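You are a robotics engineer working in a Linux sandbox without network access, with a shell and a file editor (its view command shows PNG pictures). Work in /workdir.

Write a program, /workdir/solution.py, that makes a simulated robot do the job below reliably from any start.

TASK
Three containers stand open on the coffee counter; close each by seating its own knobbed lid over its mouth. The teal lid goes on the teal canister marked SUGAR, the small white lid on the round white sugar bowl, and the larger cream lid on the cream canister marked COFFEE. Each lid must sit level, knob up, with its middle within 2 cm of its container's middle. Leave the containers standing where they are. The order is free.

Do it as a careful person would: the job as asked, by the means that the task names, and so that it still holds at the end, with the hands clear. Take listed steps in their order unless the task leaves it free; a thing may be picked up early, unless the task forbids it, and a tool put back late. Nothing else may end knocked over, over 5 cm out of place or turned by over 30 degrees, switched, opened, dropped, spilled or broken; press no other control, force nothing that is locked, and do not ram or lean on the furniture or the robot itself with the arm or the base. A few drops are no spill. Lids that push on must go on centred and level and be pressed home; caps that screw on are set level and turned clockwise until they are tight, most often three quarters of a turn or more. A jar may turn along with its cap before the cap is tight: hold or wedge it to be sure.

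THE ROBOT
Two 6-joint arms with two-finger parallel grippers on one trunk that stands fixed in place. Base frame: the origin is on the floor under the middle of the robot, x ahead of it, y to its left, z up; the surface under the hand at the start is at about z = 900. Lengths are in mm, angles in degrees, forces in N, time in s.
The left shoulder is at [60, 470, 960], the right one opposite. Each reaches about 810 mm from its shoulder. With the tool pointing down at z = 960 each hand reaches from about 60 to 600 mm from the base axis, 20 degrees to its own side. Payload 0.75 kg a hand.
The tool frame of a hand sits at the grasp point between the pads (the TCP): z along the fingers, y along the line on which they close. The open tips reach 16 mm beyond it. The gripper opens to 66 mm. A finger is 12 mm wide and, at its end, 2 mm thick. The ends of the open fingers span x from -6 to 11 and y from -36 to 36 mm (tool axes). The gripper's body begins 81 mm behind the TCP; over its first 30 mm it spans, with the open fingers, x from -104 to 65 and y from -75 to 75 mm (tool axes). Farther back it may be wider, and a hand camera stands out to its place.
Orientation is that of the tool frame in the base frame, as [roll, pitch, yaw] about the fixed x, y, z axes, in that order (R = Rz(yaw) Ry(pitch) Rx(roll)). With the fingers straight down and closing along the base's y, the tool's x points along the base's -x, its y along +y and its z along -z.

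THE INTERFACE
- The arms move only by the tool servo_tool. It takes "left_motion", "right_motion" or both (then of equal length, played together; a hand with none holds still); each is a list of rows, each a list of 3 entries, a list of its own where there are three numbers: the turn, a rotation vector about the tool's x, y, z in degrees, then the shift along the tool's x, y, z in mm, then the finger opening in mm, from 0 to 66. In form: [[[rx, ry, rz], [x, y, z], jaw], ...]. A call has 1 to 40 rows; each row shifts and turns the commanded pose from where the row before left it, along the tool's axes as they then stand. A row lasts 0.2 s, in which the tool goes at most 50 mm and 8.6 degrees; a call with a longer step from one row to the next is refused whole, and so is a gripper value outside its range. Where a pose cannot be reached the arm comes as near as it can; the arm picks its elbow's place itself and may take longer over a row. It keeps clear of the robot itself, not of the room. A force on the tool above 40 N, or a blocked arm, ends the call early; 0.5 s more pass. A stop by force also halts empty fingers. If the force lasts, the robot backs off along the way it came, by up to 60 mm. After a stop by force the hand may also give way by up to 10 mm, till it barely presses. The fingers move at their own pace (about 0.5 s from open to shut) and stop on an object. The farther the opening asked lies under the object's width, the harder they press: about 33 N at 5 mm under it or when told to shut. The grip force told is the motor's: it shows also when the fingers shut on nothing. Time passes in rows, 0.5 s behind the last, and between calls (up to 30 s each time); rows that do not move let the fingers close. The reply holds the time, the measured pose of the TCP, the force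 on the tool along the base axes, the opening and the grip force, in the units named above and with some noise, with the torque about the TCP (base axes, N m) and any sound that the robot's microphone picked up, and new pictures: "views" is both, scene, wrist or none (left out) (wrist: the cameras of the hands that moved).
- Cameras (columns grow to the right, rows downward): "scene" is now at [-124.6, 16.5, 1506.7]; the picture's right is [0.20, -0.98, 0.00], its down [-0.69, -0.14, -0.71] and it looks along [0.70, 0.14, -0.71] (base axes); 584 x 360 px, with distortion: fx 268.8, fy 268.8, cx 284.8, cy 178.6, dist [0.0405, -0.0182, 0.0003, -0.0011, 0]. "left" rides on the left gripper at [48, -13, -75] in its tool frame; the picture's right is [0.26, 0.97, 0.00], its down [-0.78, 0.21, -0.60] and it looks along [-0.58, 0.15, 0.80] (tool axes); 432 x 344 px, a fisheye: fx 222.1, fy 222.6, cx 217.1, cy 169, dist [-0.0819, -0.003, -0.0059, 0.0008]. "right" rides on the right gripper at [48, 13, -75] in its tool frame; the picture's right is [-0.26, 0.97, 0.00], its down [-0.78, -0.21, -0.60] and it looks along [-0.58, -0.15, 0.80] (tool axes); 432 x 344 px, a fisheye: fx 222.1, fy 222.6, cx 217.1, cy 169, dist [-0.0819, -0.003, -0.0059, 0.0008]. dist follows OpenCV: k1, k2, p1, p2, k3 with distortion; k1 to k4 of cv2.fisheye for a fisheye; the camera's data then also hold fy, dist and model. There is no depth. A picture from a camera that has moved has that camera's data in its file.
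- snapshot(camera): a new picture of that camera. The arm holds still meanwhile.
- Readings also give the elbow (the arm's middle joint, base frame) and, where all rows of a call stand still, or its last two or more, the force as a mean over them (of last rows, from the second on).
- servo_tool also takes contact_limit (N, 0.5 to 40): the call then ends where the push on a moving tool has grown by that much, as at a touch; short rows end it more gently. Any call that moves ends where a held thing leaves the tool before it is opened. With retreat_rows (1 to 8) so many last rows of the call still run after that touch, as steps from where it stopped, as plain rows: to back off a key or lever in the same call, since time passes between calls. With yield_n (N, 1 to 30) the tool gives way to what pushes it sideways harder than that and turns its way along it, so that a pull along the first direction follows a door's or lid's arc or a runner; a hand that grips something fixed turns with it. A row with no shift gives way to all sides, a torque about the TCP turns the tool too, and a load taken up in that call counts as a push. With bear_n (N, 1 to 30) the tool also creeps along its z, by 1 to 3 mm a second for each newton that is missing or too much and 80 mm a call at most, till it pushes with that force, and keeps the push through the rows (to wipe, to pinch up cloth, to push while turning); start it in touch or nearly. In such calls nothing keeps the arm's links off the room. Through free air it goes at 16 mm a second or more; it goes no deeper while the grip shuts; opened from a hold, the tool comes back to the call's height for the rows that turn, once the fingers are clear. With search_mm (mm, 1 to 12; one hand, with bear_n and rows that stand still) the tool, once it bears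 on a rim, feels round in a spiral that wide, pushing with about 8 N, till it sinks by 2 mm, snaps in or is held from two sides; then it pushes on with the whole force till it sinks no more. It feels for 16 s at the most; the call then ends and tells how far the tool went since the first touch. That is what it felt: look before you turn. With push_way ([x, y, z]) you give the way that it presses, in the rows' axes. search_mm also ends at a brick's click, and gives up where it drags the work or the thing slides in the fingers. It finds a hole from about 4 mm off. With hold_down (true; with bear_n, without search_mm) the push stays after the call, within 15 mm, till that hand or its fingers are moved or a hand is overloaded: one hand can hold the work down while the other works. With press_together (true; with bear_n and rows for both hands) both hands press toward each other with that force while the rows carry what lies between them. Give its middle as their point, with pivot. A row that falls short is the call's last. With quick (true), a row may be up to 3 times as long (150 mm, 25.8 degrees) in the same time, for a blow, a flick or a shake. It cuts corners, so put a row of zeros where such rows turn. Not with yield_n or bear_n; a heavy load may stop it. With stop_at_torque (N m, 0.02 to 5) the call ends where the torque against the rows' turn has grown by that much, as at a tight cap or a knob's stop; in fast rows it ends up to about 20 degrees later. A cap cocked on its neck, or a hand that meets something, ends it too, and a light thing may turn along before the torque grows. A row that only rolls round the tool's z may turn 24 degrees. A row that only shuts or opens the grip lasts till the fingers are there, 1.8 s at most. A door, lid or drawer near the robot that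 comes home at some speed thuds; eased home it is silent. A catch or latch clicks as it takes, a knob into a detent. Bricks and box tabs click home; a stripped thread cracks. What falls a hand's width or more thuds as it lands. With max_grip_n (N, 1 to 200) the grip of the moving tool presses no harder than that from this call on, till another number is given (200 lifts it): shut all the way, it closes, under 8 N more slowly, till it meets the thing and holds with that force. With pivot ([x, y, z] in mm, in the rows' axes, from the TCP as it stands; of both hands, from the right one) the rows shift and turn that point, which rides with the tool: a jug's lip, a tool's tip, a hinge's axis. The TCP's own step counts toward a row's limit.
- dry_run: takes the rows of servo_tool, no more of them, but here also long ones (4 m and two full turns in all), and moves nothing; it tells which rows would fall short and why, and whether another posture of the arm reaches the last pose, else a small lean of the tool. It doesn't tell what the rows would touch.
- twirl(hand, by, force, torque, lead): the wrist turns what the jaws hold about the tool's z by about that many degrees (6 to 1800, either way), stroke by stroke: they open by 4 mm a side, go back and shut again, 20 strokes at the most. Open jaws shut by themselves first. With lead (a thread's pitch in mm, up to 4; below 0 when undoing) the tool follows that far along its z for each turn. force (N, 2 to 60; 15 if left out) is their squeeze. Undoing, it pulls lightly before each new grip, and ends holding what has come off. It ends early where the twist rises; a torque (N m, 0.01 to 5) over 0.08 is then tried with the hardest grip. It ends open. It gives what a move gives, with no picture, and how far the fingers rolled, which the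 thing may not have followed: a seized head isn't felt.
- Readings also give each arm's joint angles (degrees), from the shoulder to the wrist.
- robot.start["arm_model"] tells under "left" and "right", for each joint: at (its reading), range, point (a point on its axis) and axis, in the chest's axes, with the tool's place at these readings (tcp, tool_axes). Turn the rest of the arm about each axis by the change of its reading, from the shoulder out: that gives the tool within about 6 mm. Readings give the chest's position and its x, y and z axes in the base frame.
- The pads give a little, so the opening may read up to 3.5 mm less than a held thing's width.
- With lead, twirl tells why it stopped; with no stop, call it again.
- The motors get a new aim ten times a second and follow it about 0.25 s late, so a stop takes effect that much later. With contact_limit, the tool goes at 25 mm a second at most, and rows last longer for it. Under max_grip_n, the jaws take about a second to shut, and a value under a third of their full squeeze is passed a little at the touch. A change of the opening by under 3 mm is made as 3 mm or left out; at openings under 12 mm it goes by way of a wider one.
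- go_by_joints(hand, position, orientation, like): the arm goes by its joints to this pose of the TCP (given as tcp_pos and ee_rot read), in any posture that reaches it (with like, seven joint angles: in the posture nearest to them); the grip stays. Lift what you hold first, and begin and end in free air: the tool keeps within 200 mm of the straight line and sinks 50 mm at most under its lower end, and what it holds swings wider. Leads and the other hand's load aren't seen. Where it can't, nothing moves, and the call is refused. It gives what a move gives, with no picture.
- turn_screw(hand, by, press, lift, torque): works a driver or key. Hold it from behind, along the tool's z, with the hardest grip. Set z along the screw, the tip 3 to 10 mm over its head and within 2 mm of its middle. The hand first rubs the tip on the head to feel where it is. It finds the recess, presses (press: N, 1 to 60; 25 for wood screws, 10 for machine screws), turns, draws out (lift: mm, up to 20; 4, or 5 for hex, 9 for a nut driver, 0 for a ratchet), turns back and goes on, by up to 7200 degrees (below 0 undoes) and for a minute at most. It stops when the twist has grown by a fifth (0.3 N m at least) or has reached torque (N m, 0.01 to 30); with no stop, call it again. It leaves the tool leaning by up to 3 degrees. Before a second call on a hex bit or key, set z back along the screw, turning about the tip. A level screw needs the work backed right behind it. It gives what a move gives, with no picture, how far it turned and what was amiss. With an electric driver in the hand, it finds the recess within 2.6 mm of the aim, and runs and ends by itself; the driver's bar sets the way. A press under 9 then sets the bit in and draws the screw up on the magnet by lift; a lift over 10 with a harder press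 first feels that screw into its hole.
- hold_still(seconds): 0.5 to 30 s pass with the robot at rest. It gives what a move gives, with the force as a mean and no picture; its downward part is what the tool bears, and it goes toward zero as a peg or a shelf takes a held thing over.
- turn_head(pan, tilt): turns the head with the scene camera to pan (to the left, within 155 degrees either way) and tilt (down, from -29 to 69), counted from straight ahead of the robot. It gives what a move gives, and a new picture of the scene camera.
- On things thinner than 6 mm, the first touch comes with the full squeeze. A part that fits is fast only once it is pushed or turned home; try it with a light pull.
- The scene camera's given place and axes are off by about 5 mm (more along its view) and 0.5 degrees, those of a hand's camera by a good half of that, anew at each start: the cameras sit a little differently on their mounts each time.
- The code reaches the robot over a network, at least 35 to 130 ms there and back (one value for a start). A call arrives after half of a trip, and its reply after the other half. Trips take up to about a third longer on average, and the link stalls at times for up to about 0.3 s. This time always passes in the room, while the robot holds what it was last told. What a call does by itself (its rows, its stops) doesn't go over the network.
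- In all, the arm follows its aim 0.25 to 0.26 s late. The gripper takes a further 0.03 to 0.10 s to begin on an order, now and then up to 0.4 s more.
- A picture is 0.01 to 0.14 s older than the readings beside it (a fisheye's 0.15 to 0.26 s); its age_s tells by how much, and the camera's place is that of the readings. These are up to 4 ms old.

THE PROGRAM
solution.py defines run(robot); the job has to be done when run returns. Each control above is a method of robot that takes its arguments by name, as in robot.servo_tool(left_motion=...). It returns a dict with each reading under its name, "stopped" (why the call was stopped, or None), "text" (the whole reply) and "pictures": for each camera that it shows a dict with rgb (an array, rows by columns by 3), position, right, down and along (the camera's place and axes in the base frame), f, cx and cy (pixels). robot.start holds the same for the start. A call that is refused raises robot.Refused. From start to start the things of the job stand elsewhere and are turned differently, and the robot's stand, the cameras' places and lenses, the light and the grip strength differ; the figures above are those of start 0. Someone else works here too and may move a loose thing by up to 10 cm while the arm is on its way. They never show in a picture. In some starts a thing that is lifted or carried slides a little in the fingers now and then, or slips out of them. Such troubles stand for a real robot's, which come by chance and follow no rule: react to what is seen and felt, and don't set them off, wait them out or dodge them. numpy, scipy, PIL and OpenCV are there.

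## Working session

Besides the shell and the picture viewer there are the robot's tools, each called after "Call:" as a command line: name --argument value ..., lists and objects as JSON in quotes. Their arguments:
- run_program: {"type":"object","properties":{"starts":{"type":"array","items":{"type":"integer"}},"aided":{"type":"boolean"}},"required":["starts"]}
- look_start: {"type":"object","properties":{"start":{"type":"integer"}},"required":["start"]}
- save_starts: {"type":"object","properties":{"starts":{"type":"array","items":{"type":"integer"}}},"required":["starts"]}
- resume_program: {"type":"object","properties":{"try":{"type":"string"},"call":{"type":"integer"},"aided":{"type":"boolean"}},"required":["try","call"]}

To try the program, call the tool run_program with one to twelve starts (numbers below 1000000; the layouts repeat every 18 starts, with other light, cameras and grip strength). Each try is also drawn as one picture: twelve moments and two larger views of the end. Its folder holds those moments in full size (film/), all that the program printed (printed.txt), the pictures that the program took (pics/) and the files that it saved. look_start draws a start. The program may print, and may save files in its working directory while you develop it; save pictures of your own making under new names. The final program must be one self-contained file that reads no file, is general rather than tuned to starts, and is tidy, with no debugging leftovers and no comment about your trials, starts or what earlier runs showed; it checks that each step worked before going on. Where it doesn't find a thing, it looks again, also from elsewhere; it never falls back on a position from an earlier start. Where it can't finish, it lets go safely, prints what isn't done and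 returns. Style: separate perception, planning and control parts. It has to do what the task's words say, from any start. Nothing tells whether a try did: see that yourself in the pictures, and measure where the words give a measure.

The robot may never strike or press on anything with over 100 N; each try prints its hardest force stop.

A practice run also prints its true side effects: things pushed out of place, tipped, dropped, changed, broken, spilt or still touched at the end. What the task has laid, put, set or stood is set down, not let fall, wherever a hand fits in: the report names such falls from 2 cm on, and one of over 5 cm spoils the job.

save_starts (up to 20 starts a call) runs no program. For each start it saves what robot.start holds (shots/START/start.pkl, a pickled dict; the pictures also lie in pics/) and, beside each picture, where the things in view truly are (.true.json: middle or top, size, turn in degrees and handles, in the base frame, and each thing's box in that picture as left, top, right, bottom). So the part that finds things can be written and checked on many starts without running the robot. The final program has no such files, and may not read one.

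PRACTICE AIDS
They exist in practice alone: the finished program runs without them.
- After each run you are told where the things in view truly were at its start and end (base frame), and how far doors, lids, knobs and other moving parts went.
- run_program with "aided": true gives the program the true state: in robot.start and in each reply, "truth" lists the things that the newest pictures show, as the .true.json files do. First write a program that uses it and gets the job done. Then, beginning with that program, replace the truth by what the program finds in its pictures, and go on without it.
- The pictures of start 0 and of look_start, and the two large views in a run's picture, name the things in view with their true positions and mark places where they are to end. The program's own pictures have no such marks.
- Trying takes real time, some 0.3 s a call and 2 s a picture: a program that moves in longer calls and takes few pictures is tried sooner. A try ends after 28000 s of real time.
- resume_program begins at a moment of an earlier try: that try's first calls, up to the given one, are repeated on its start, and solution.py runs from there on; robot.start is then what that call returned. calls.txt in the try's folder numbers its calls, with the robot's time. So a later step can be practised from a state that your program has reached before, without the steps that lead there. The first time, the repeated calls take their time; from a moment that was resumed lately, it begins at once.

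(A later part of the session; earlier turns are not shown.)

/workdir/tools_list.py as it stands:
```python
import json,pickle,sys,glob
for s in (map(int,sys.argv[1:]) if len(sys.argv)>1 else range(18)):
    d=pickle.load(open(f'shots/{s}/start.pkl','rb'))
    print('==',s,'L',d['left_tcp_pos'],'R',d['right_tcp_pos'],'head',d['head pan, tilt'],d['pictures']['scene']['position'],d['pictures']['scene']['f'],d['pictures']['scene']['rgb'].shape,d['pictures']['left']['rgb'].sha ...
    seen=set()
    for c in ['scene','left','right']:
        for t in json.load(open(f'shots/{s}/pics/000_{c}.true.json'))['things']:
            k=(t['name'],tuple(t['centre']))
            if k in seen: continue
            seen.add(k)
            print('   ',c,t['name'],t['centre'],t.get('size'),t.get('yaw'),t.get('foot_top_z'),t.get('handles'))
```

View /tmp/m0.png

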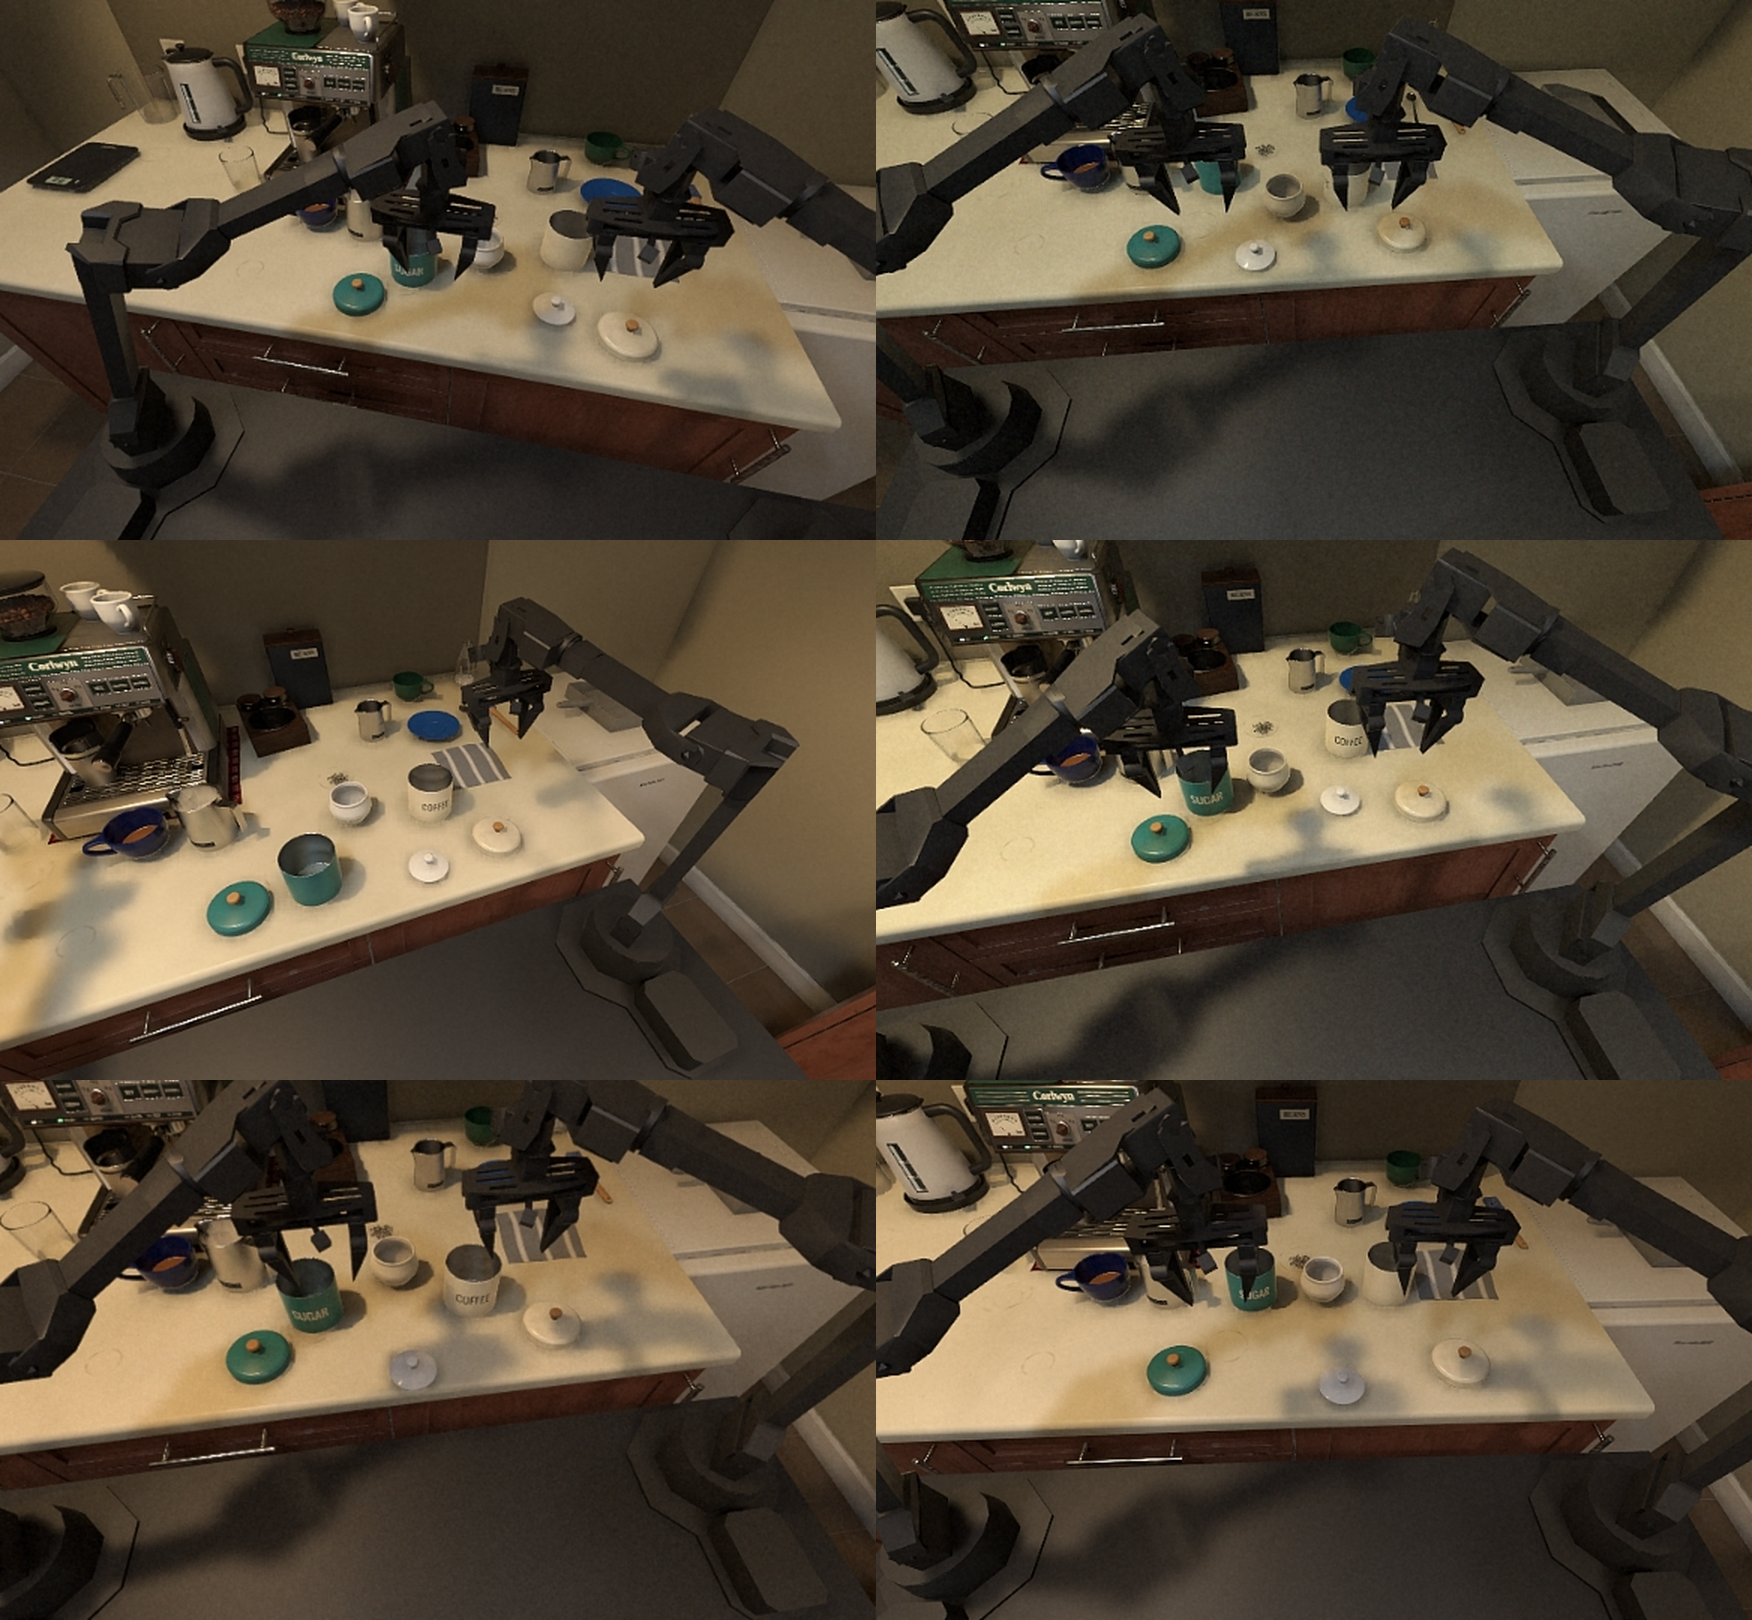

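```bash
cd /workdir; python3 -c "
from PIL import Image
a=Image.open('shots/2/pics/000_scene.png').crop((120,130,380,280)).resize((1560,900),Image.BICUBIC); a.save('/tmp/a.png')
im=Image.new('RGB',(864*2,688*2))
for i,(s,c) in enumerate([(0,'right'),(0,'left'),(4,'right'),(6,'left')]):
    im.paste(Image.open(f'shots/{s}/pics/000_{c}.png').resize((864,688),Image.BICUBIC),((i%2)*864,(i//2)*688))
im.save('/tmp/b.png')
"
```

```text
(no output)
```

View /tmp/a.png

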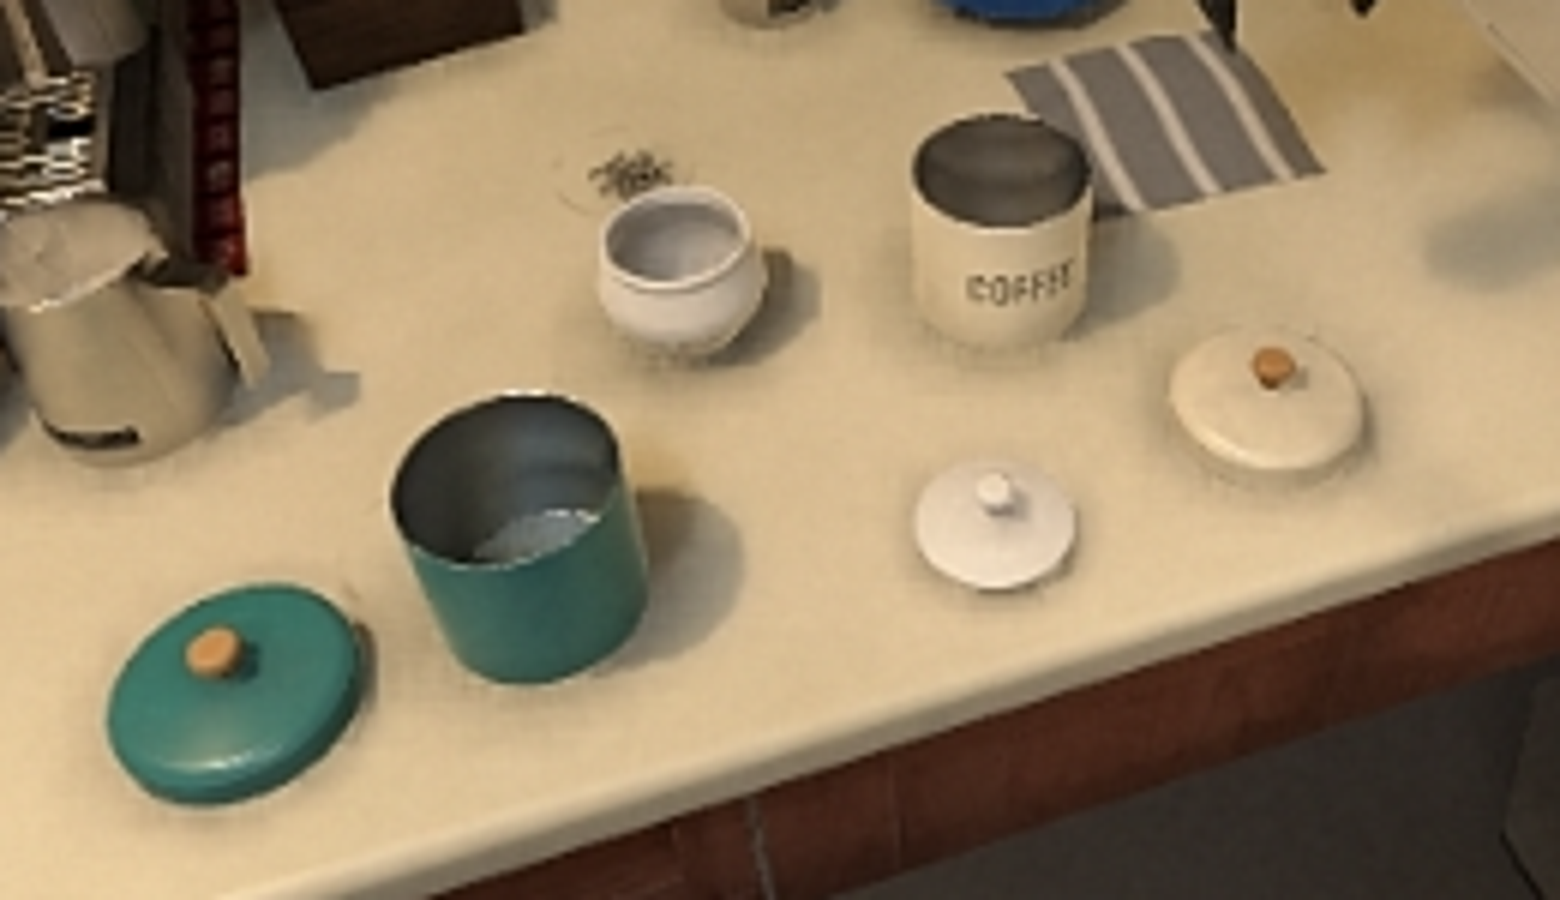

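View /tmp/b.png

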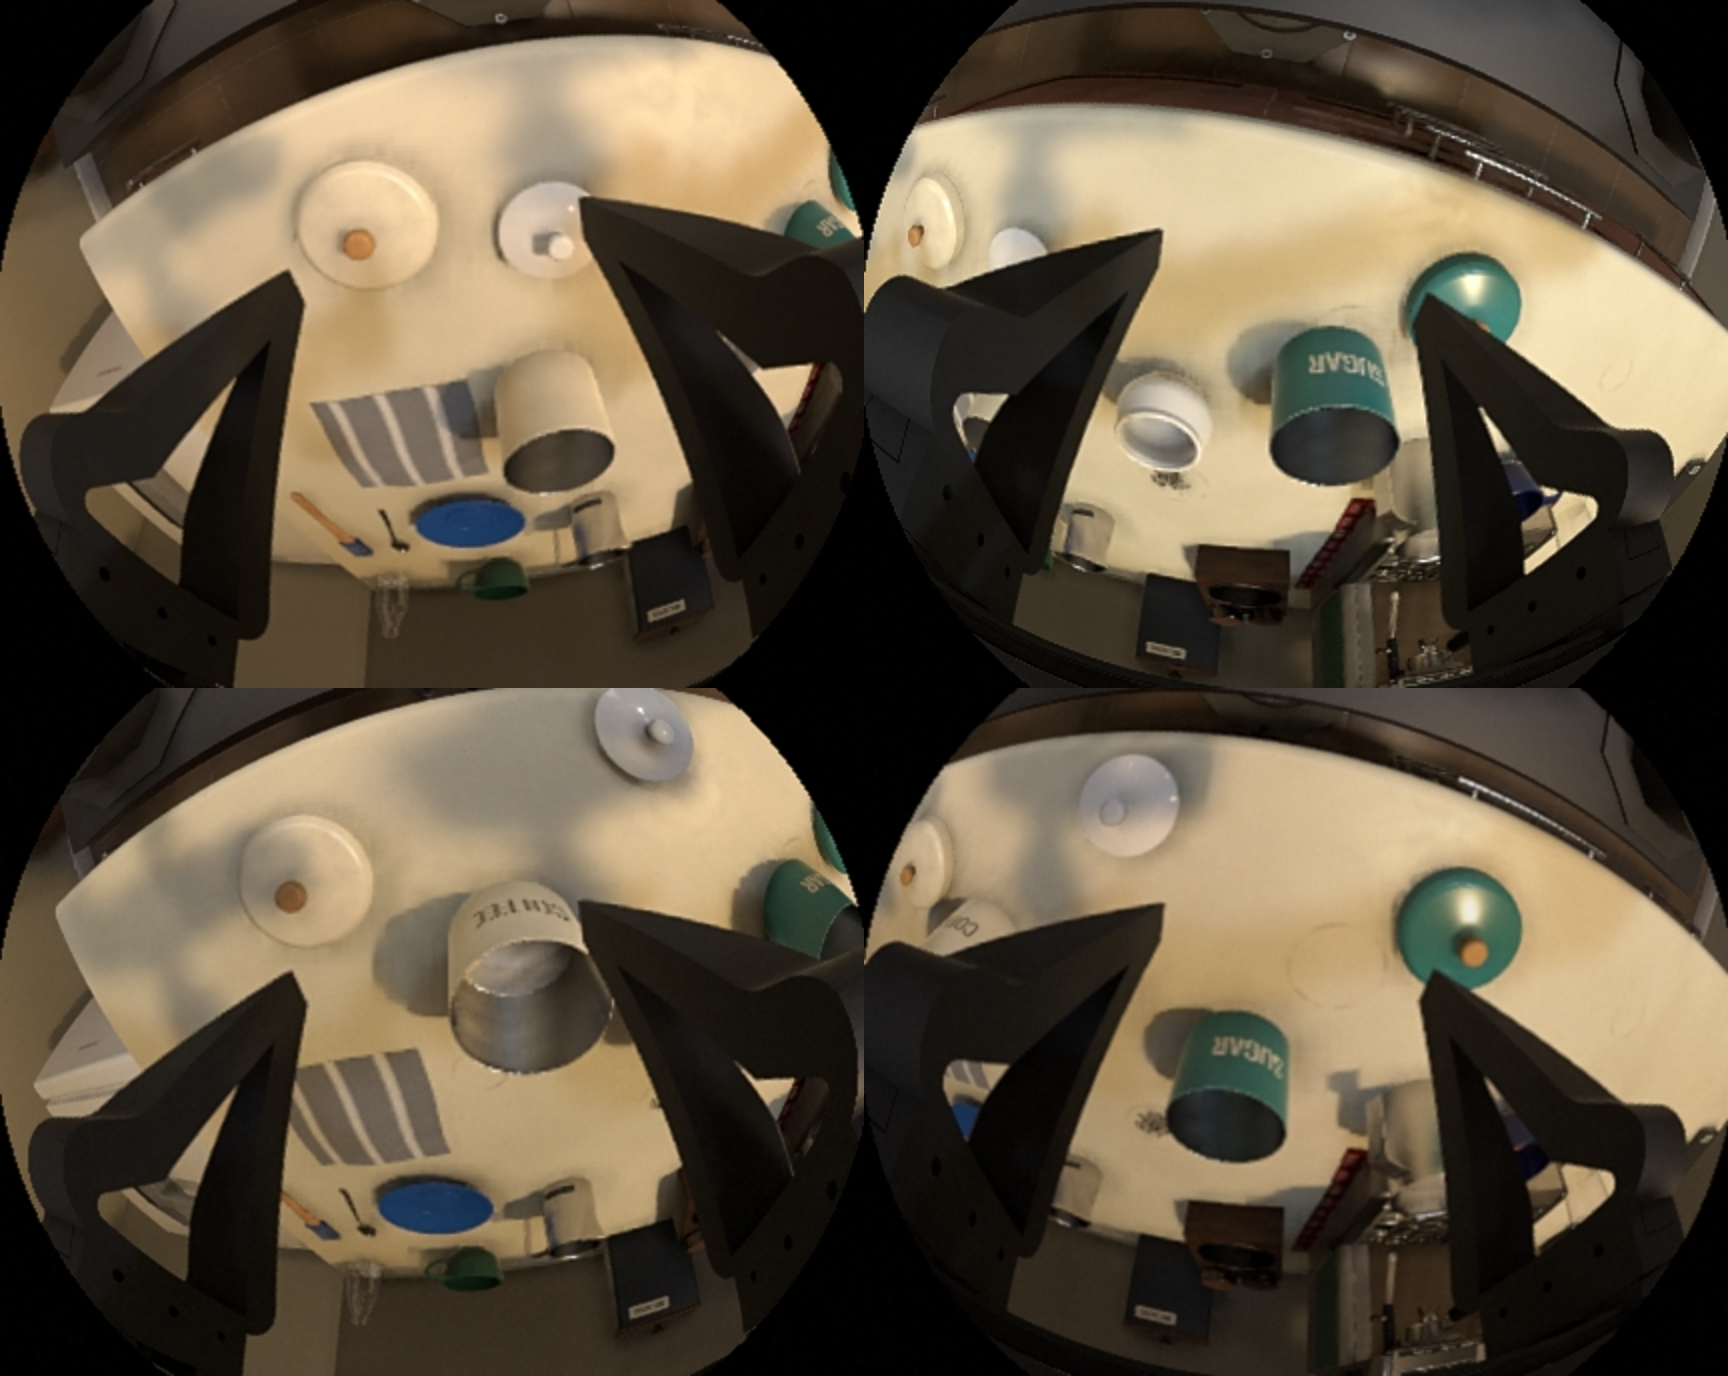

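```bash
mkdir -p /workdir/dev; cd /workdir; mv tools_list.py dev/; cat > dev/cam.py <<'E'
import numpy as np, cv2, json, pickle
class Cam:
    def __init__(s,p):
        s.p=np.array(p['position'],float); R=np.array([p['right'],p['down'],p['along']],float)
        u,_,vt=np.linalg.svd(R); s.R=u@vt
        s.f=np.array([p['f'],p.get('fy',p['f'])]); s.c=np.array([p['cx'],p['cy']]); s.d=np.array(p['dist']); s.fish=p['model']=='fisheye'; s.rgb=p.get('rgb')
    def proj(s,P):
        Q=(np.asarray(P)-s.p)@s.R.T
        if s.fish:
            r=np.hypot(Q[...,0],Q[...,1])+1e-9; t=np.arctan2(r,Q[...,2]); k=s.d; t2=t*t
            g=t*(1+t2*(k[0]+t2*(k[1]+t2*(k[2]+t2*k[3]))))/r
            return Q[...,:2]*g[...,None]*s.f+s.c
        x=Q[...,0]/Q[...,2]; y=Q[...,1]/Q[...,2]; r2=x*x+y*y; k1,k2,p1,p2,k3=s.d
        g=1+r2*(k1+r2*(k2+r2*k3))
        return np.stack([x*g+2*p1*x*y+p2*(r2+2*x*x),y*g+p1*(r2+2*y*y)+2*p2*x*y],-1)*s.f+s.c
def circ(x,y,z,r,n=60):
    a=np.linspace(0,2*np.pi,n,endpoint=False); return np.stack([x+r*np.cos(a),y+r*np.sin(a),np.full(n,z,float)],-1)
def up(rgb,k): return cv2.resize(rgb,None,fx=k,fy=k,interpolation=cv2.INTER_CUBIC)
def dots(im,uv,k,col=(255,0,0),r=1):
    for u,v in uv:
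        if np.isfinite(u) and abs(u)<5000 and abs(v)<5000: cv2.circle(im,(int(round((u+.5)*k-.5)),int(round((v+.5)*k-.5))),r,col,-1)
def save(fn,im): cv2.imwrite(fn,im[...,::-1])
def truth(s):
    T={}
    for c in ['scene','left','right']:
        for t in json.load(open(f'/workdir/shots/{s}/pics/000_{c}.true.json'))['things']: T[(t['name'],tuple(t['centre']))]=t
    return list(T.values())
E
cat > dev/t1.py <<'E'
from cam import *
ims=[]
for s,c in [(0,'right'),(0,'left'),(4,'right'),(6,'left'),(8,'right'),(8,'left')]:
    d=pickle.load(open(f'../shots/{s}/start.pkl','rb')); cam=Cam(d['pictures'][c]); im=up(cam.rgb,1.25)
    for t in truth(s):
        x,y,_=t['centre']
        for z,r in {'lid':[(915,50.5),(944,9)],'canister':[(990,48),(900,48)],'sugar bowl lid':[(910,39),(936,8)],'sugar bowl':[(965,38)]}.get(t['name'],[]):
            dots(im,cam.proj(circ(x,y,z,r)),1.25)
    ims.append(im)
save('/tmp/a.png',np.vstack([np.hstack(ims[:3]),np.hstack(ims[3:])]))
E
cd dev; python3 t1.py; which gcc g++ cc; python3 --version
```

```text
Python 3.13.15which: no gcc in (/usr/local/sbin:/usr/local/bin:/usr/sbin:/usr/bin:/sbin:/bin)
which: no g++ in (/usr/local/sbin:/usr/local/bin:/usr/sbin:/usr/bin:/sbin:/bin)
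which: no cc in (/usr/local/sbin:/usr/local/bin:/usr/sbin:/usr/bin:/sbin:/bin)
```

View /tmp/a.png

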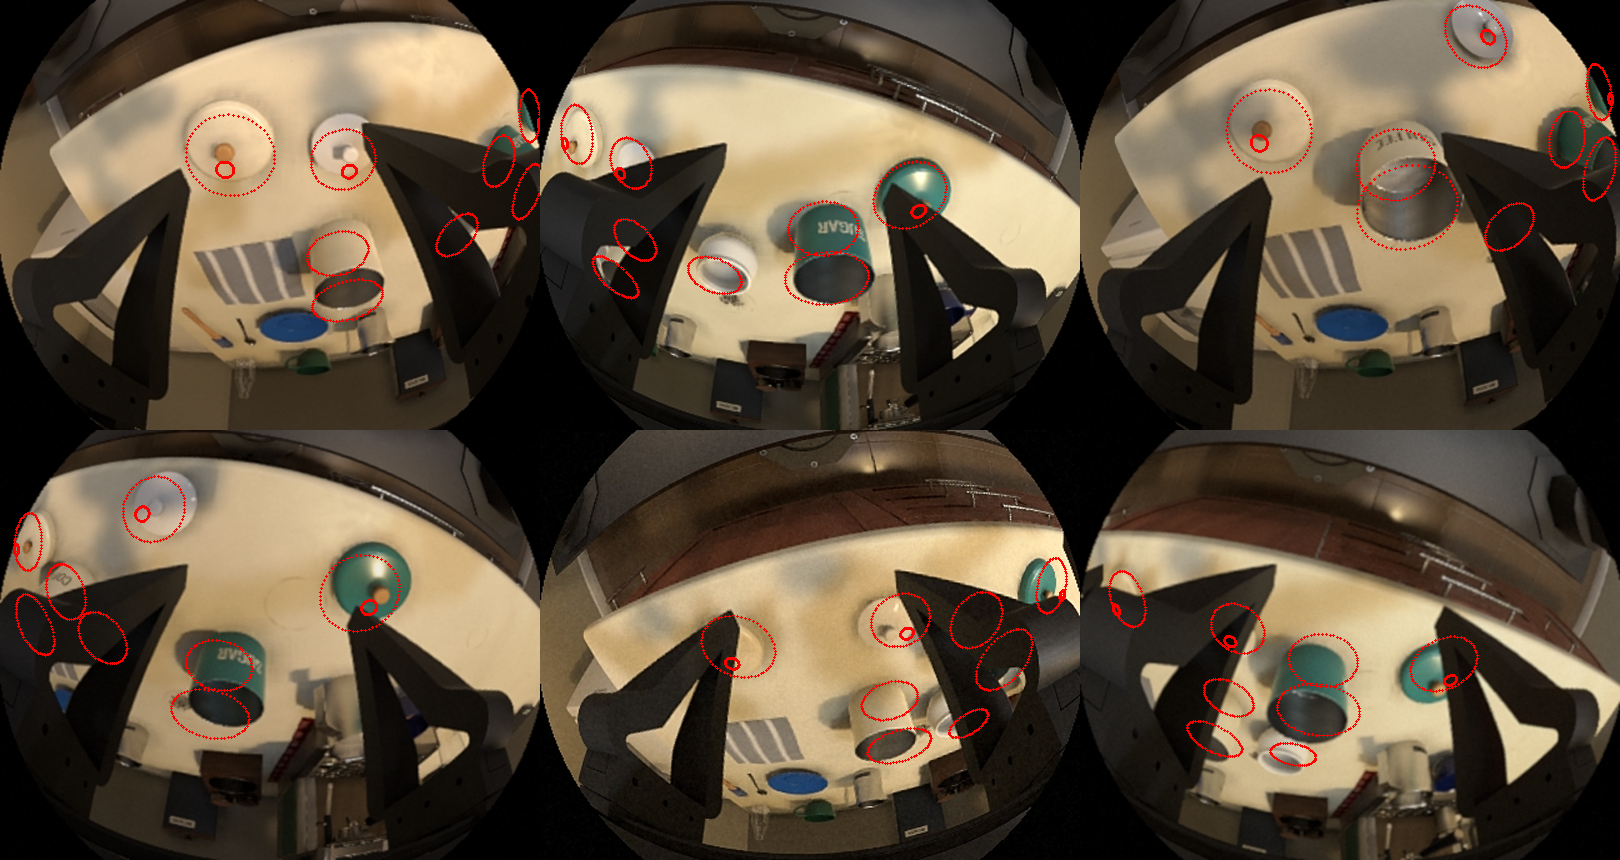

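```bash
cd /workdir; cat > dev/exlib.py <<'E'
import numpy as np, pickle, time
from scipy.spatial.transform import Rotation as Rot
SH={'left':np.array([60.,470,960]),'right':np.array([60.,-470,960])}
def ori(heading,tilt):
    h,t=np.radians(heading),np.radians(tilt)
    d=np.array([np.cos(h),np.sin(h),0]); z=d*np.sin(t)-np.array([0,0,np.cos(t)]); y=np.array([-d[1],d[0],0])
    return np.stack([np.cross(y,z),y,z],1)
def head(h,p): return np.degrees(np.arctan2(p[1]-SH[h][1],p[0]-SH[h][0]))
class X:
    def __init__(s,robot):
        s.r=robot; s.last=robot.start; s.log=[('start',robot.start)]
        s.cmd={h:s.meas(h) for h in SH}; s.jaw={h:s.last[h+'_finger_gap'] if s.last[h+'_grip_force']<1 else 0 for h in SH}
    def meas(s,h): return np.array(s.last[h+'_tcp_pos']),Rot.from_euler('xyz',s.last[h+'_ee_rot'],degrees=True).as_matrix()
    def go(s,tag,step=30,pad=0,views=None,jaw={},kw={},**tg):
        n=1
        for h,(p,R) in tg.items():
            p0,R0=s.cmd[h]; n=max(n,int(np.ceil(np.linalg.norm(p-p0)/step)),int(np.ceil(np.degrees(Rot.from_matrix(R0.T@R).magnitude())/7)))
        a={}
        for h,(p,R) in tg.items():
            s.jaw[h]=jaw.get(h,s.jaw[h])
            p0,R0=s.cmd[h]; w=Rot.from_matrix(R0.T@R).as_rotvec()/n; rows=[]; Rc=R0
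            for i in range(n):
                rows.append([np.degrees(w).tolist(),(Rc.T@(p-p0)/n).tolist(),min(66,s.jaw[h])]); Rc=Rc@Rot.from_rotvec(w).as_matrix()
            rows+=[[[0,0,0],[0,0,0],min(66,s.jaw[h])]]*pad
            a[h+'_motion']=rows; s.cmd[h]=(np.array(p,float),R)
        if views: a['views']=views
        s.last=s.r.servo_tool(**a,**kw); s.log.append((tag,s.last))
        for h in tg:
            p,R=s.meas(h); print(len(s.log)-1,tag,h,'t',s.last['t'],'p',p,'err',(p-s.cmd[h][0]).round(1),np.degrees(Rot.from_matrix(R@s.cmd[h][1].T).as_rotvec()).round(1),'F',s.last[h+'_force'],'gap',s.last[h+'_finger_gap'],s.last[h+'_grip_force'],s.last['stopped'])
        return s.last
    def fix(s,tag,h,p,R,n=2,**k):
        for i in range(n):
            pm,Rm=s.meas(h); s.go(tag,**{h:(s.cmd[h][0]+p-pm,R@Rm.T@s.cmd[h][1])},**k)
    def snap(s,tag,c):
        r=s.r.snapshot(camera=c); s.log.append((tag,r)); print(len(s.log)-1,tag,'snap',c); return r
    def dump(s): pickle.dump(s.log,open('log.pkl','wb'))
E
cat dev/exlib.py > solution.py; cat >> solution.py <<'E'
def run(robot):
    x=X(robot)
    try:
        x.go('park',left=(np.array([300.,470,1130]),ori(0,20)),right=(np.array([300.,-470,1130]),ori(0,20)))
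        print(x.last['text'])
        r=robot.turn_head(pan=0,tilt=46); x.log.append(('head',r)); print(r.keys()); print(r['truth'])
        T=r['truth']; T=T['things'] if isinstance(T,dict) else T
        lids=sorted([t for t in T if t['name']=='lid'],key=lambda t:t['centre'][1])
        sl=[t for t in T if t['name']=='sugar bowl lid'][0]
        for h,t in (('left',lids[1]),('right',lids[0])):
            k=np.array(t['handles'][0]); R=ori(head(h,k),45)
            x.go('above',**{h:(k+[0,0,110]-R[:,2]*60,R)}); x.snap('above',h)
            p=k+[0,0,20]-R[:,2]*60
            x.go('near',**{h:(p,R)}); x.go('still',**{h:(p,R)}); x.fix('fix',h,p,R); r=x.snap('near',h); print(r.keys(), r['text'])
            p=k-R[:,2]*30
            x.fix('nearer',h,p,R); x.snap('nearer',h)
            d=R[:,2]*[1,1,0]/np.sin(np.radians(45))
            p=k-d*90+[0,0,5]; R2=ori(head(h,k),50)
            x.fix('side',h,p,R2); x.snap('side',h)
            x.go('up',**{h:(p+[0,0,120],R)})
    finally: x.dump()
E
```

```text
(no output)
```

Call:
run_program --starts '[0]' --aided true

```text
start 0: the program ran to its end; ended at 28 s after 30 calls; force stops 0; side effects: none; picture: runs/002_start0/film.png
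truly, at the start (base frame, mm): lid middle [370.0, 250.0, 922.0], turned -90.0 degrees; canister middle [460.0, 160.0, 945.0], turned -90.0 degrees; sugar bowl lid middle [408.0, -125.0, 918.0], turned -157.0 degrees; sugar bowl middle [522.0, 24.0, 932.0], turned 129.0 degrees; lid middle [370.0, -250.0, 922.0], turned -90.0 degrees; canister middle [569.0, -149.0, 945.0], turned 87.0 degrees; milk jug middle [565.0, 286.0, 955.0], turned -118.0 degrees; bar cloth middle [618.0, -303.0, 901.0], its own corners [[539.0, -218.0, 901.0], [534.0, -377.0, 901.0], [693.0, -384.0, 903.0], [698.0, -225.0, 901.0]], 100% lying open
truly, at the end (base frame, mm): lid middle [370.0, 250.0, 922.0], turned -90.0 degrees; canister middle [460.0, 160.0, 945.0], turned -90.0 degrees; sugar bowl lid middle [408.0, -125.0, 918.0], turned -157.0 degrees; sugar bowl middle [522.0, 24.0, 932.0], turned 129.0 degrees; lid middle [370.0, -250.0, 922.0], turned -90.0 degrees; canister middle [569.0, -149.0, 945.0], turned 87.0 degrees; milk jug middle [565.0, 286.0, 955.0], turned -118.0 degrees; blue latte cup middle [576.0, 434.0, 932.0], turned 110.0 degrees; bar cloth middle [618.0, -303.0, 901.0], its own corners [[539.0, -218.0, 901.0], [534.0, -377.0, 901.0], [693.0, -384.0, 903.0], [698.0, -225.0, 901.0]], 100% lying open; top coffee cabinet drawer middle [505.0, 350.0, 771.0], slid to 0.0 (shut 0.0, open 475.0); steam wand middle [707.0, 303.0, 1097.0], turned to -0.0 degrees (shut 0.0, open 45.0); two-cup button middle [699.0, 324.0, 1180.0], slid to -0.0 (shut 0.0, open 2.0); one-cup button middle [699.0, 355.0, 1180.0], slid to -0.0 (shut 0.0, open 2.0); program button middle [699.0, 386.0, 1180.0], slid to -0.0 (shut 0.0, open 2.0); dose dial middle [693.0, 431.0, 1176.0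], turned to 60.0 degrees (shut 0.0, open 60.0); portafilter middle [685.0, 386.0, 1104.0], turned -104.0 degrees
truly, parts that move: grind button slides from 0 (shut) to 2 (open) mm: -0 at the start, -0 to -0 on the way, -0 at the end; dose dial turns from 0 (shut) to 60 (open) degrees: 60 at the start, 60 to 60 on the way, 60 at the end; power button slides from 0 (shut) to 2 (open) mm: -0 at the start, -0 to -0 on the way, -0 at the end; program button slides from 0 (shut) to 2 (open) mm: -0 at the start, -0 to -0 on the way, -0 at the end; one-cup button slides from 0 (shut) to 2 (open) mm: -0 at the start, -0 to -0 on the way, -0 at the end; two-cup button slides from 0 (shut) to 2 (open) mm: -0 at the start, -0 to -0 on the way, -0 at the end; top coffee cabinet drawer slides from 0 (shut) to 475 (open) mm: 0 at the start, 0 to 0 on the way, 0 at the end; steam wand turns from 0 (shut) to 45 (open) degrees: -0 at the start, -0 to -0 on the way, -0 at the end
336.1  275.1 1008.1] err [0.7 0.5 6.7] [-1.  -0.3  0.2] F [1.6, -0.3, 8.0] gap 65.9 0.1 None
6 still left t 8.8 p [ 336.1  275.2 1007.1] err [0.7 0.6 5.7] [-1.  -0.3  0.2] F [1.2, 1.8, 8.3] gap 65.9 0.0 None
7 fix left t 9.7 p [ 335.9  274.4 1001.7] err [1.2 0.5 5.9] [-1.3 -0.5  0. ] F [1.9, 1.2, 8.0] gap 65.9 0.1 None
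8 fix left t 10.5 p [ 335.   274.4 1000.8] err [0.8 0.3 5.3] [-1.  -0.7 -0.1] F [-0.6, 3.2, 0.9] gap 65.9 0.0 None
9 near snap left
dict_keys(['stopped', 'text', 'taken', 'truth', 'pictures']) taken
10 nearer left t 11.6 p [352.9 260.7 961.8] err [ 1.  -1.2  6.9] [-1.  -0.5  0.3] F [2.1, -0.3, 8.8] gap 65.9 0.0 None
11 nearer left t 12.5 p [352.2 260.8 959.1] err [ 0.5 -2.7  5.8] [-0.9 -0.4  0.4] F [1.5, -2.7, 7.9] gap 65.9 0.1 None
12 nearer snap left
13 side left t 13.8 p [297.1 300.8 937. ] err [ 1.  -4.  -1.2] [-0.1  0.3 -0.2] F [9.2, -7.8, 0.6] gap 65.9 0.0 None
14 side left t 14.7 p [296.6 303.3 945. ] err [ 1.  -2.8 -0.2] [-0.5 -0.  -0.2] F [10.1, -9.3, -4.2] gap 65.9 0.1 None
15 side snap left
16 up left t 16.3 p [ 297.   304.3 1058.1] err [ 0.4  2.2 -5.9] [-0.1  0.4  0.2] F [1.5, -0.7, -9.4] gap 65.9 0.1 None
17 above right t 18.4 p [ 334.  -278.2 1097.3] err [-1.4 -3.6  5.9] [ 0.9 -0.5 -0.6] F [0.2, 0.4, 7.1] gap 65.9 0.0 None
18 above snap right
19 near right t 19.7 p [ 334.7 -274.6 1008.3] err [-0.7 -0.   6.9] [ 0.9 -0.5  0.1] F [-0.2, 0.8, 7.5] gap 65.9 0.1 None
20 still right t 20.6 p [ 334.8 -274.6 1006.9] err [-0.6 -0.   5.5] [ 0.9 -0.4  0. ] F [-0.5, 0.9, 7.8] gap 65.9 0.0 None
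21 fix right t 21.4 p [ 336.1 -274.4 1001.5] err [0.1 0.1 5.5] [ 1.2 -0.7  0.1] F [0.2, 0.0, 8.6] gap 65.9 0.1 None
22 fix right t 22.2 p [ 335.9 -275.4 1000.5] err [ 0.6 -0.7  4.6] [ 0.9 -0.8 -0.3] F [-1.9, -3.7, 1.4] gap 65.9 0.1 None
23 near snap right
dict_keys(['stopped', 'text', 'taken', 'truth', 'pictures']) taken
24 nearer right t 23.4 p [ 351.9 -259.6  961.9] err [-0.2  1.9  6.3] [ 0.9 -0.5 -0.1] F [1.0, 1.2, 8.3] gap 65.9 0.0 None
25 nearer right t 24.2 p [ 353.1 -261.9  960. ] err [0.2 2.3 6.1] [ 0.7 -0.5  0.2] F [1.0, 2.1, 8.2] gap 65.9 0.0 None
26 nearer snap right
27 side right t 25.8 p [ 297.1 -301.8  937.5] err [ 0.7  2.6 -0.4] [0.1 0.4 0. ] F [11.3, 7.8, -0.5] gap 65.9 0.0 None
28 side right t 26.6 p [ 297.  -302.1  944.2] err [ 1.1  2.6 -0.2] [ 0.4  0.3 -0.1] F [10.9, 9.3, -0.5] gap 65.9 0.0 None
29 side snap right
30 up right t 28.2 p [ 295.8 -305.  1055. ] err [-0.8 -2.9 -9. ] [-0.1  0.7 -0.1] F [0.6, 4.1, -10.3] gap 65.9 0.2 None
```

```bash
cd /workdir; ls runs/002_start0 runs/002_start0/pics; head -c 2500 runs/002_start0/printed.txt | cut -c1-400; cat > dev/show.py <<'E'
import sys; sys.path.insert(0,'/workdir/dev')
from cam import *
log=pickle.load(open(sys.argv[1]+'/log.pkl','rb')); k=float(sys.argv[2]); nc=int(sys.argv[3]); sel=list(map(int,sys.argv[4:]))
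ims=[]
for i,(tag,r) in enumerate(log):
    if sel and i not in sel: continue
    for c,p in r['pictures'].items():
        a=p['rgb']
        if c=='scene': a=a[:344,76:508]
        im=up(np.ascontiguousarray(a),k); cv2.putText(im,f'{i} {tag} {c}',(5,15),0,.5,(255,255,0),1); ims.append(im)
while len(ims)%nc: ims.append(ims[0]*0)
save('/tmp/a.png',np.vstack([np.hstack(ims[i:i+nc]) for i in range(0,len(ims),nc)]))
E
python3 dev/show.py runs/002_start0 1.3 3 2 4 9 12 15 18 23 26 29
```

```text
runs/002_start0:
calls.txt
film
film.png
log.pkl
pics
printed.txt
solution.py

runs/002_start0/pics:
000_left.json
000_left.png
000_right.json
000_right.png
000_scene.json
000_scene.png
002_scene.json
002_scene.png
004_left.json
004_left.png
010_left.json
010_left.png
013_left.json
013_left.png
017_left.json
017_left.png
020_right.json
020_right.png
026_right.json
026_right.png
029_right.json
029_right.png
033_right.json
033_right.png
1 park left t 3.3 p [ 300.8  470.5 1128.6] err [ 0.8  0.5 -1.4] [-1.2  0.6  0.2] F [8.3, -2.2, 10.6] gap 65.9 0.0 None
1 park right t 3.3 p [ 301.5 -471.2 1128.2] err [ 1.5 -1.2 -1.8] [0.8 0.7 0.2] F [9.6, 2.3, 10.2] gap 65.9 0.0 None
t: 3.3
left_tcp_pos: [300.8, 470.5, 1128.6]
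left_ee_rot: [-178.7, 19.4, -179.4]
left_force: [8.3, -2.2, 10.6]
left_torque: [0.07, 0.47, 0.06]
left_finger_gap: 65.9
left_grip_force: 0.0
left_joint angles: [-1.4, -33.5, 0.0, 109.2, 1.6, 85.0, -1.0]
left_elbow: [-56.1, 467.0, 1242.9]
right_tcp_pos: [301.5, -471.2, 1128.2]
right_ee_rot: [179.2, 19.3, 179.9]
right_force: [9.6, 2.3, 10.2]
right_torque: [-0.08, 0.41, -0.04]
right_finger_gap: 65.9
right_grip_force: 0.0
right_joint angles: [-1.3, -33.4, 0.0, 109.3, 1.2, 84.9, -1.3]
right_elbow: [-55.0, -466.8, 1243.1]
left joints allow a turn about the tool's z of: [170.0, -170.0]
right joints allow a turn about the tool's z of: [170.0, -170.0]
chest position: [-0.1, -0.0, 960.0]
chest axes: [[1.0, 0.0, 0.0], [0.0, 1.0, 0.0], [0.0, 0.0, 1.0]]
head pan, tilt: [11.3, 44.8]
dict_keys(['stopped', 'text', 't', 'left_tcp_pos', 'left_ee_rot', 'left_force', 'left_torque', 'left_finger_gap', 'left_grip_force', 'left_joint angles', 'left_elbow', 'right_tcp_pos', 'right_ee_rot', 'right_force', 'right_torque', 'right_finger_gap', 'right_grip_force', 'right_joint angles', 'right_elbow', 'chest position', 'chest axes', 'head pan, tilt', 'truth', 'pictures'])
[{'name': 'lid', 'centre': [370.0, 250.0, 922.0], 'size': [101.0, 101.0, 44.0], 'yaw': -90.0, 'tilt': 0, 'foot_top_z': [900.0, 944.0], 'handles': [[370.0, 250.0, 939.0]]}, {'name': 'canister', 'centre': [460.0, 160.0, 945.0], 'size': [96.0, 96.0, 90.0], 'yaw': -90.0, 'tilt': 0, 'foot_top_z': [900.0, 990.0]}, {'name': 'sugar bowl lid', 'centre': [408.0, -125.0, 918.0], 'size': [78.0, 78.0, 36.0], '
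```

View /tmp/a.png

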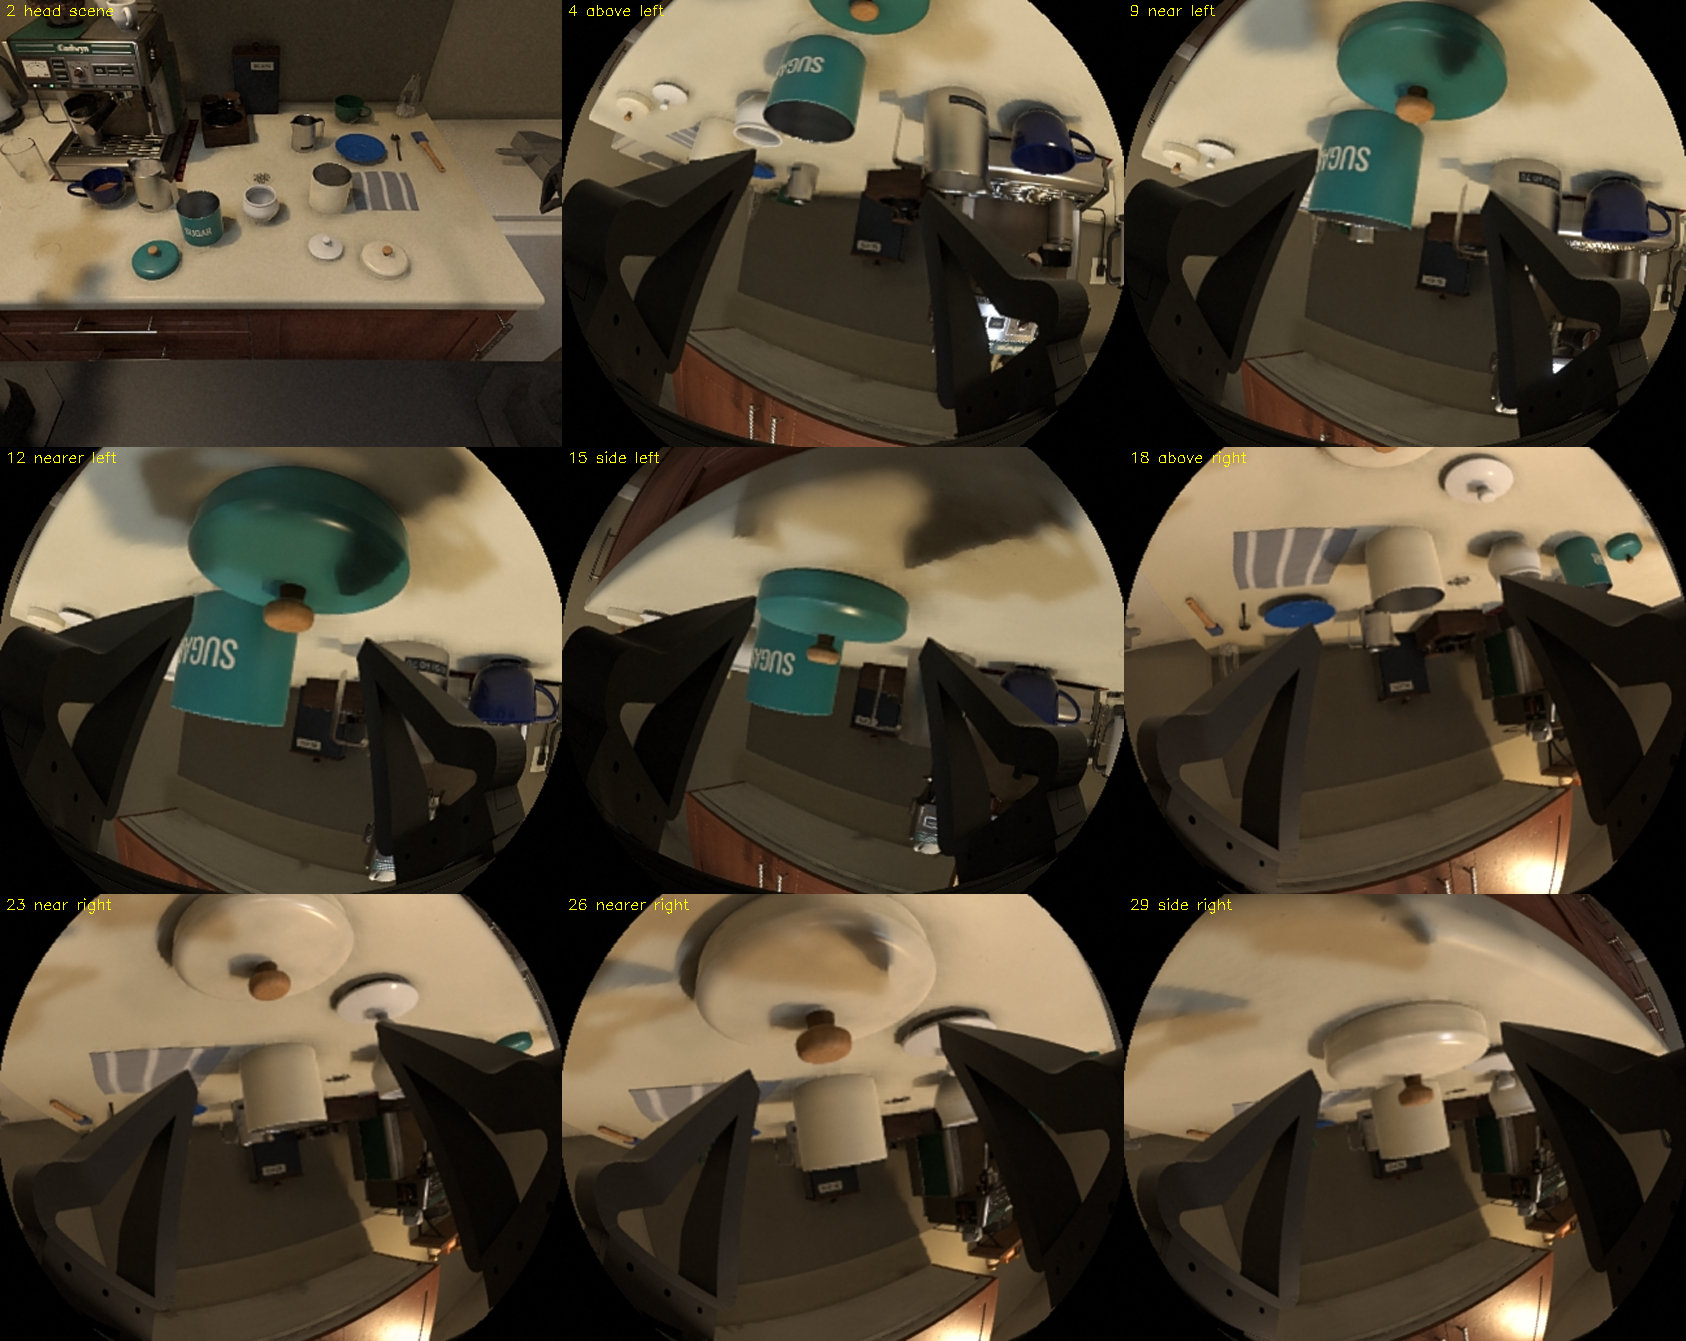

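```bash
cd /workdir; cat >> dev/exlib.py <<'E'
def things(r):
    T=r['truth']; o={}
    for t in T:
        if t['name'] in('lid','canister'): o.setdefault(t['name'],[]).append(t)
        else: o[t['name']]=t
    for k in('lid','canister'): o.get(k,[]).sort(key=lambda t:t['centre'][1])
    return o
def tr(r):
    for t in r['truth']:
        if 'lid' in t['name'] or t['name'] in('canister','sugar bowl'): print('     ',t['name'],t['centre'],t.get('tilt'),t.get('foot_top_z'),t.get('handles'))
CAMP={'left':np.array([48.,-13,-75]),'right':np.array([48.,13,-75])}
def viewpose(h,target,dist,elev,tilt):
    hd=head(h,target); R=ori(hd,tilt); d=np.array([np.cos(np.radians(hd)),np.sin(np.radians(hd)),0])
    c=np.array(target)-d*dist*np.cos(np.radians(elev))+[0,0,dist*np.sin(np.radians(elev))]
    return c-R@CAMP[h],R
E
cat dev/exlib.py > solution.py; cat >> solution.py <<'E'
def run(robot):
    x=X(robot)
    PK=dict(left=(np.array([300.,470,1130]),ori(0,20)),right=(np.array([300.,-470,1130]),ori(0,20)))
    try:
        x.go('park',**PK)
        r=robot.turn_head(pan=0,tilt=46); x.log.append(('head',r)); T=things(r)
        b=np.array(T['sugar bowl']['centre']); l=np.array(T['sugar bowl lid']['centre'])
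        for tg,a in ((b,(230,55,15)),(b,(200,35,40)),(l,(170,50,20)),(l,(170,28,45))):
            p,R=viewpose('right',tg,*a); x.go('v',right=(np.array([p[0],p[1],1060]),R)); x.go('v',right=(p,R),pad=2); x.snap('v','right'); x.go('v',right=(np.array([p[0],p[1],1060]),R))
        for h,o,t in (('right','left',T['sugar bowl lid']),('left','right',T['lid'][1])):
            k=np.array(t['handles'][0]); R=ori(head(h,k),35)
            x.go('above',**{h:(k+[0,0,110]-R[:,2]*60,R)})
            p=k-R[:,2]*40; x.go('near',**{h:(p,R)}); 
            p=k-R[:,2]*7; x.fix('at',h,p,R,n=3); x.snap('at',h); c0=x.cmd[h]
            x.go('shut',**{h:x.cmd[h]},jaw={h:0},pad=2); tr(x.snap('shut',h))
            x.go('lift',**{h:(p+[0,0,60],R)}); 
            q=np.array([320.,0,1080]); x.go('show',**{h:(np.array([320,k[1]*.7,1080]),ori(head(h,q),35))}); x.go('show',**{h:(q,ori(head(h,q),35))},pad=2); tr(x.snap('held',h))
            for a in ((170,0,55),(170,-25,75)):
                po,Ro=viewpose(o,q-[0,0,35],*a); x.go('obs',**{o:(np.array([po[0],po[1],1100]),Ro)}); x.go('obs',**{o:(po,Ro)},pad=2); tr(x.snap('obs',o))
            x.go('park',**{o:PK[o]})
            x.go('back',**{h:(p+[0,0,130],R)}); x.go('back',**{h:c0},step=15); x.go('open',**{h:c0},jaw={h:66}); x.go('up',**{h:(p+[0,0,130],R)}); x.go('park',**{h:PK[h]})
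    finally: x.dump()
E
```

```text
(no output)
```

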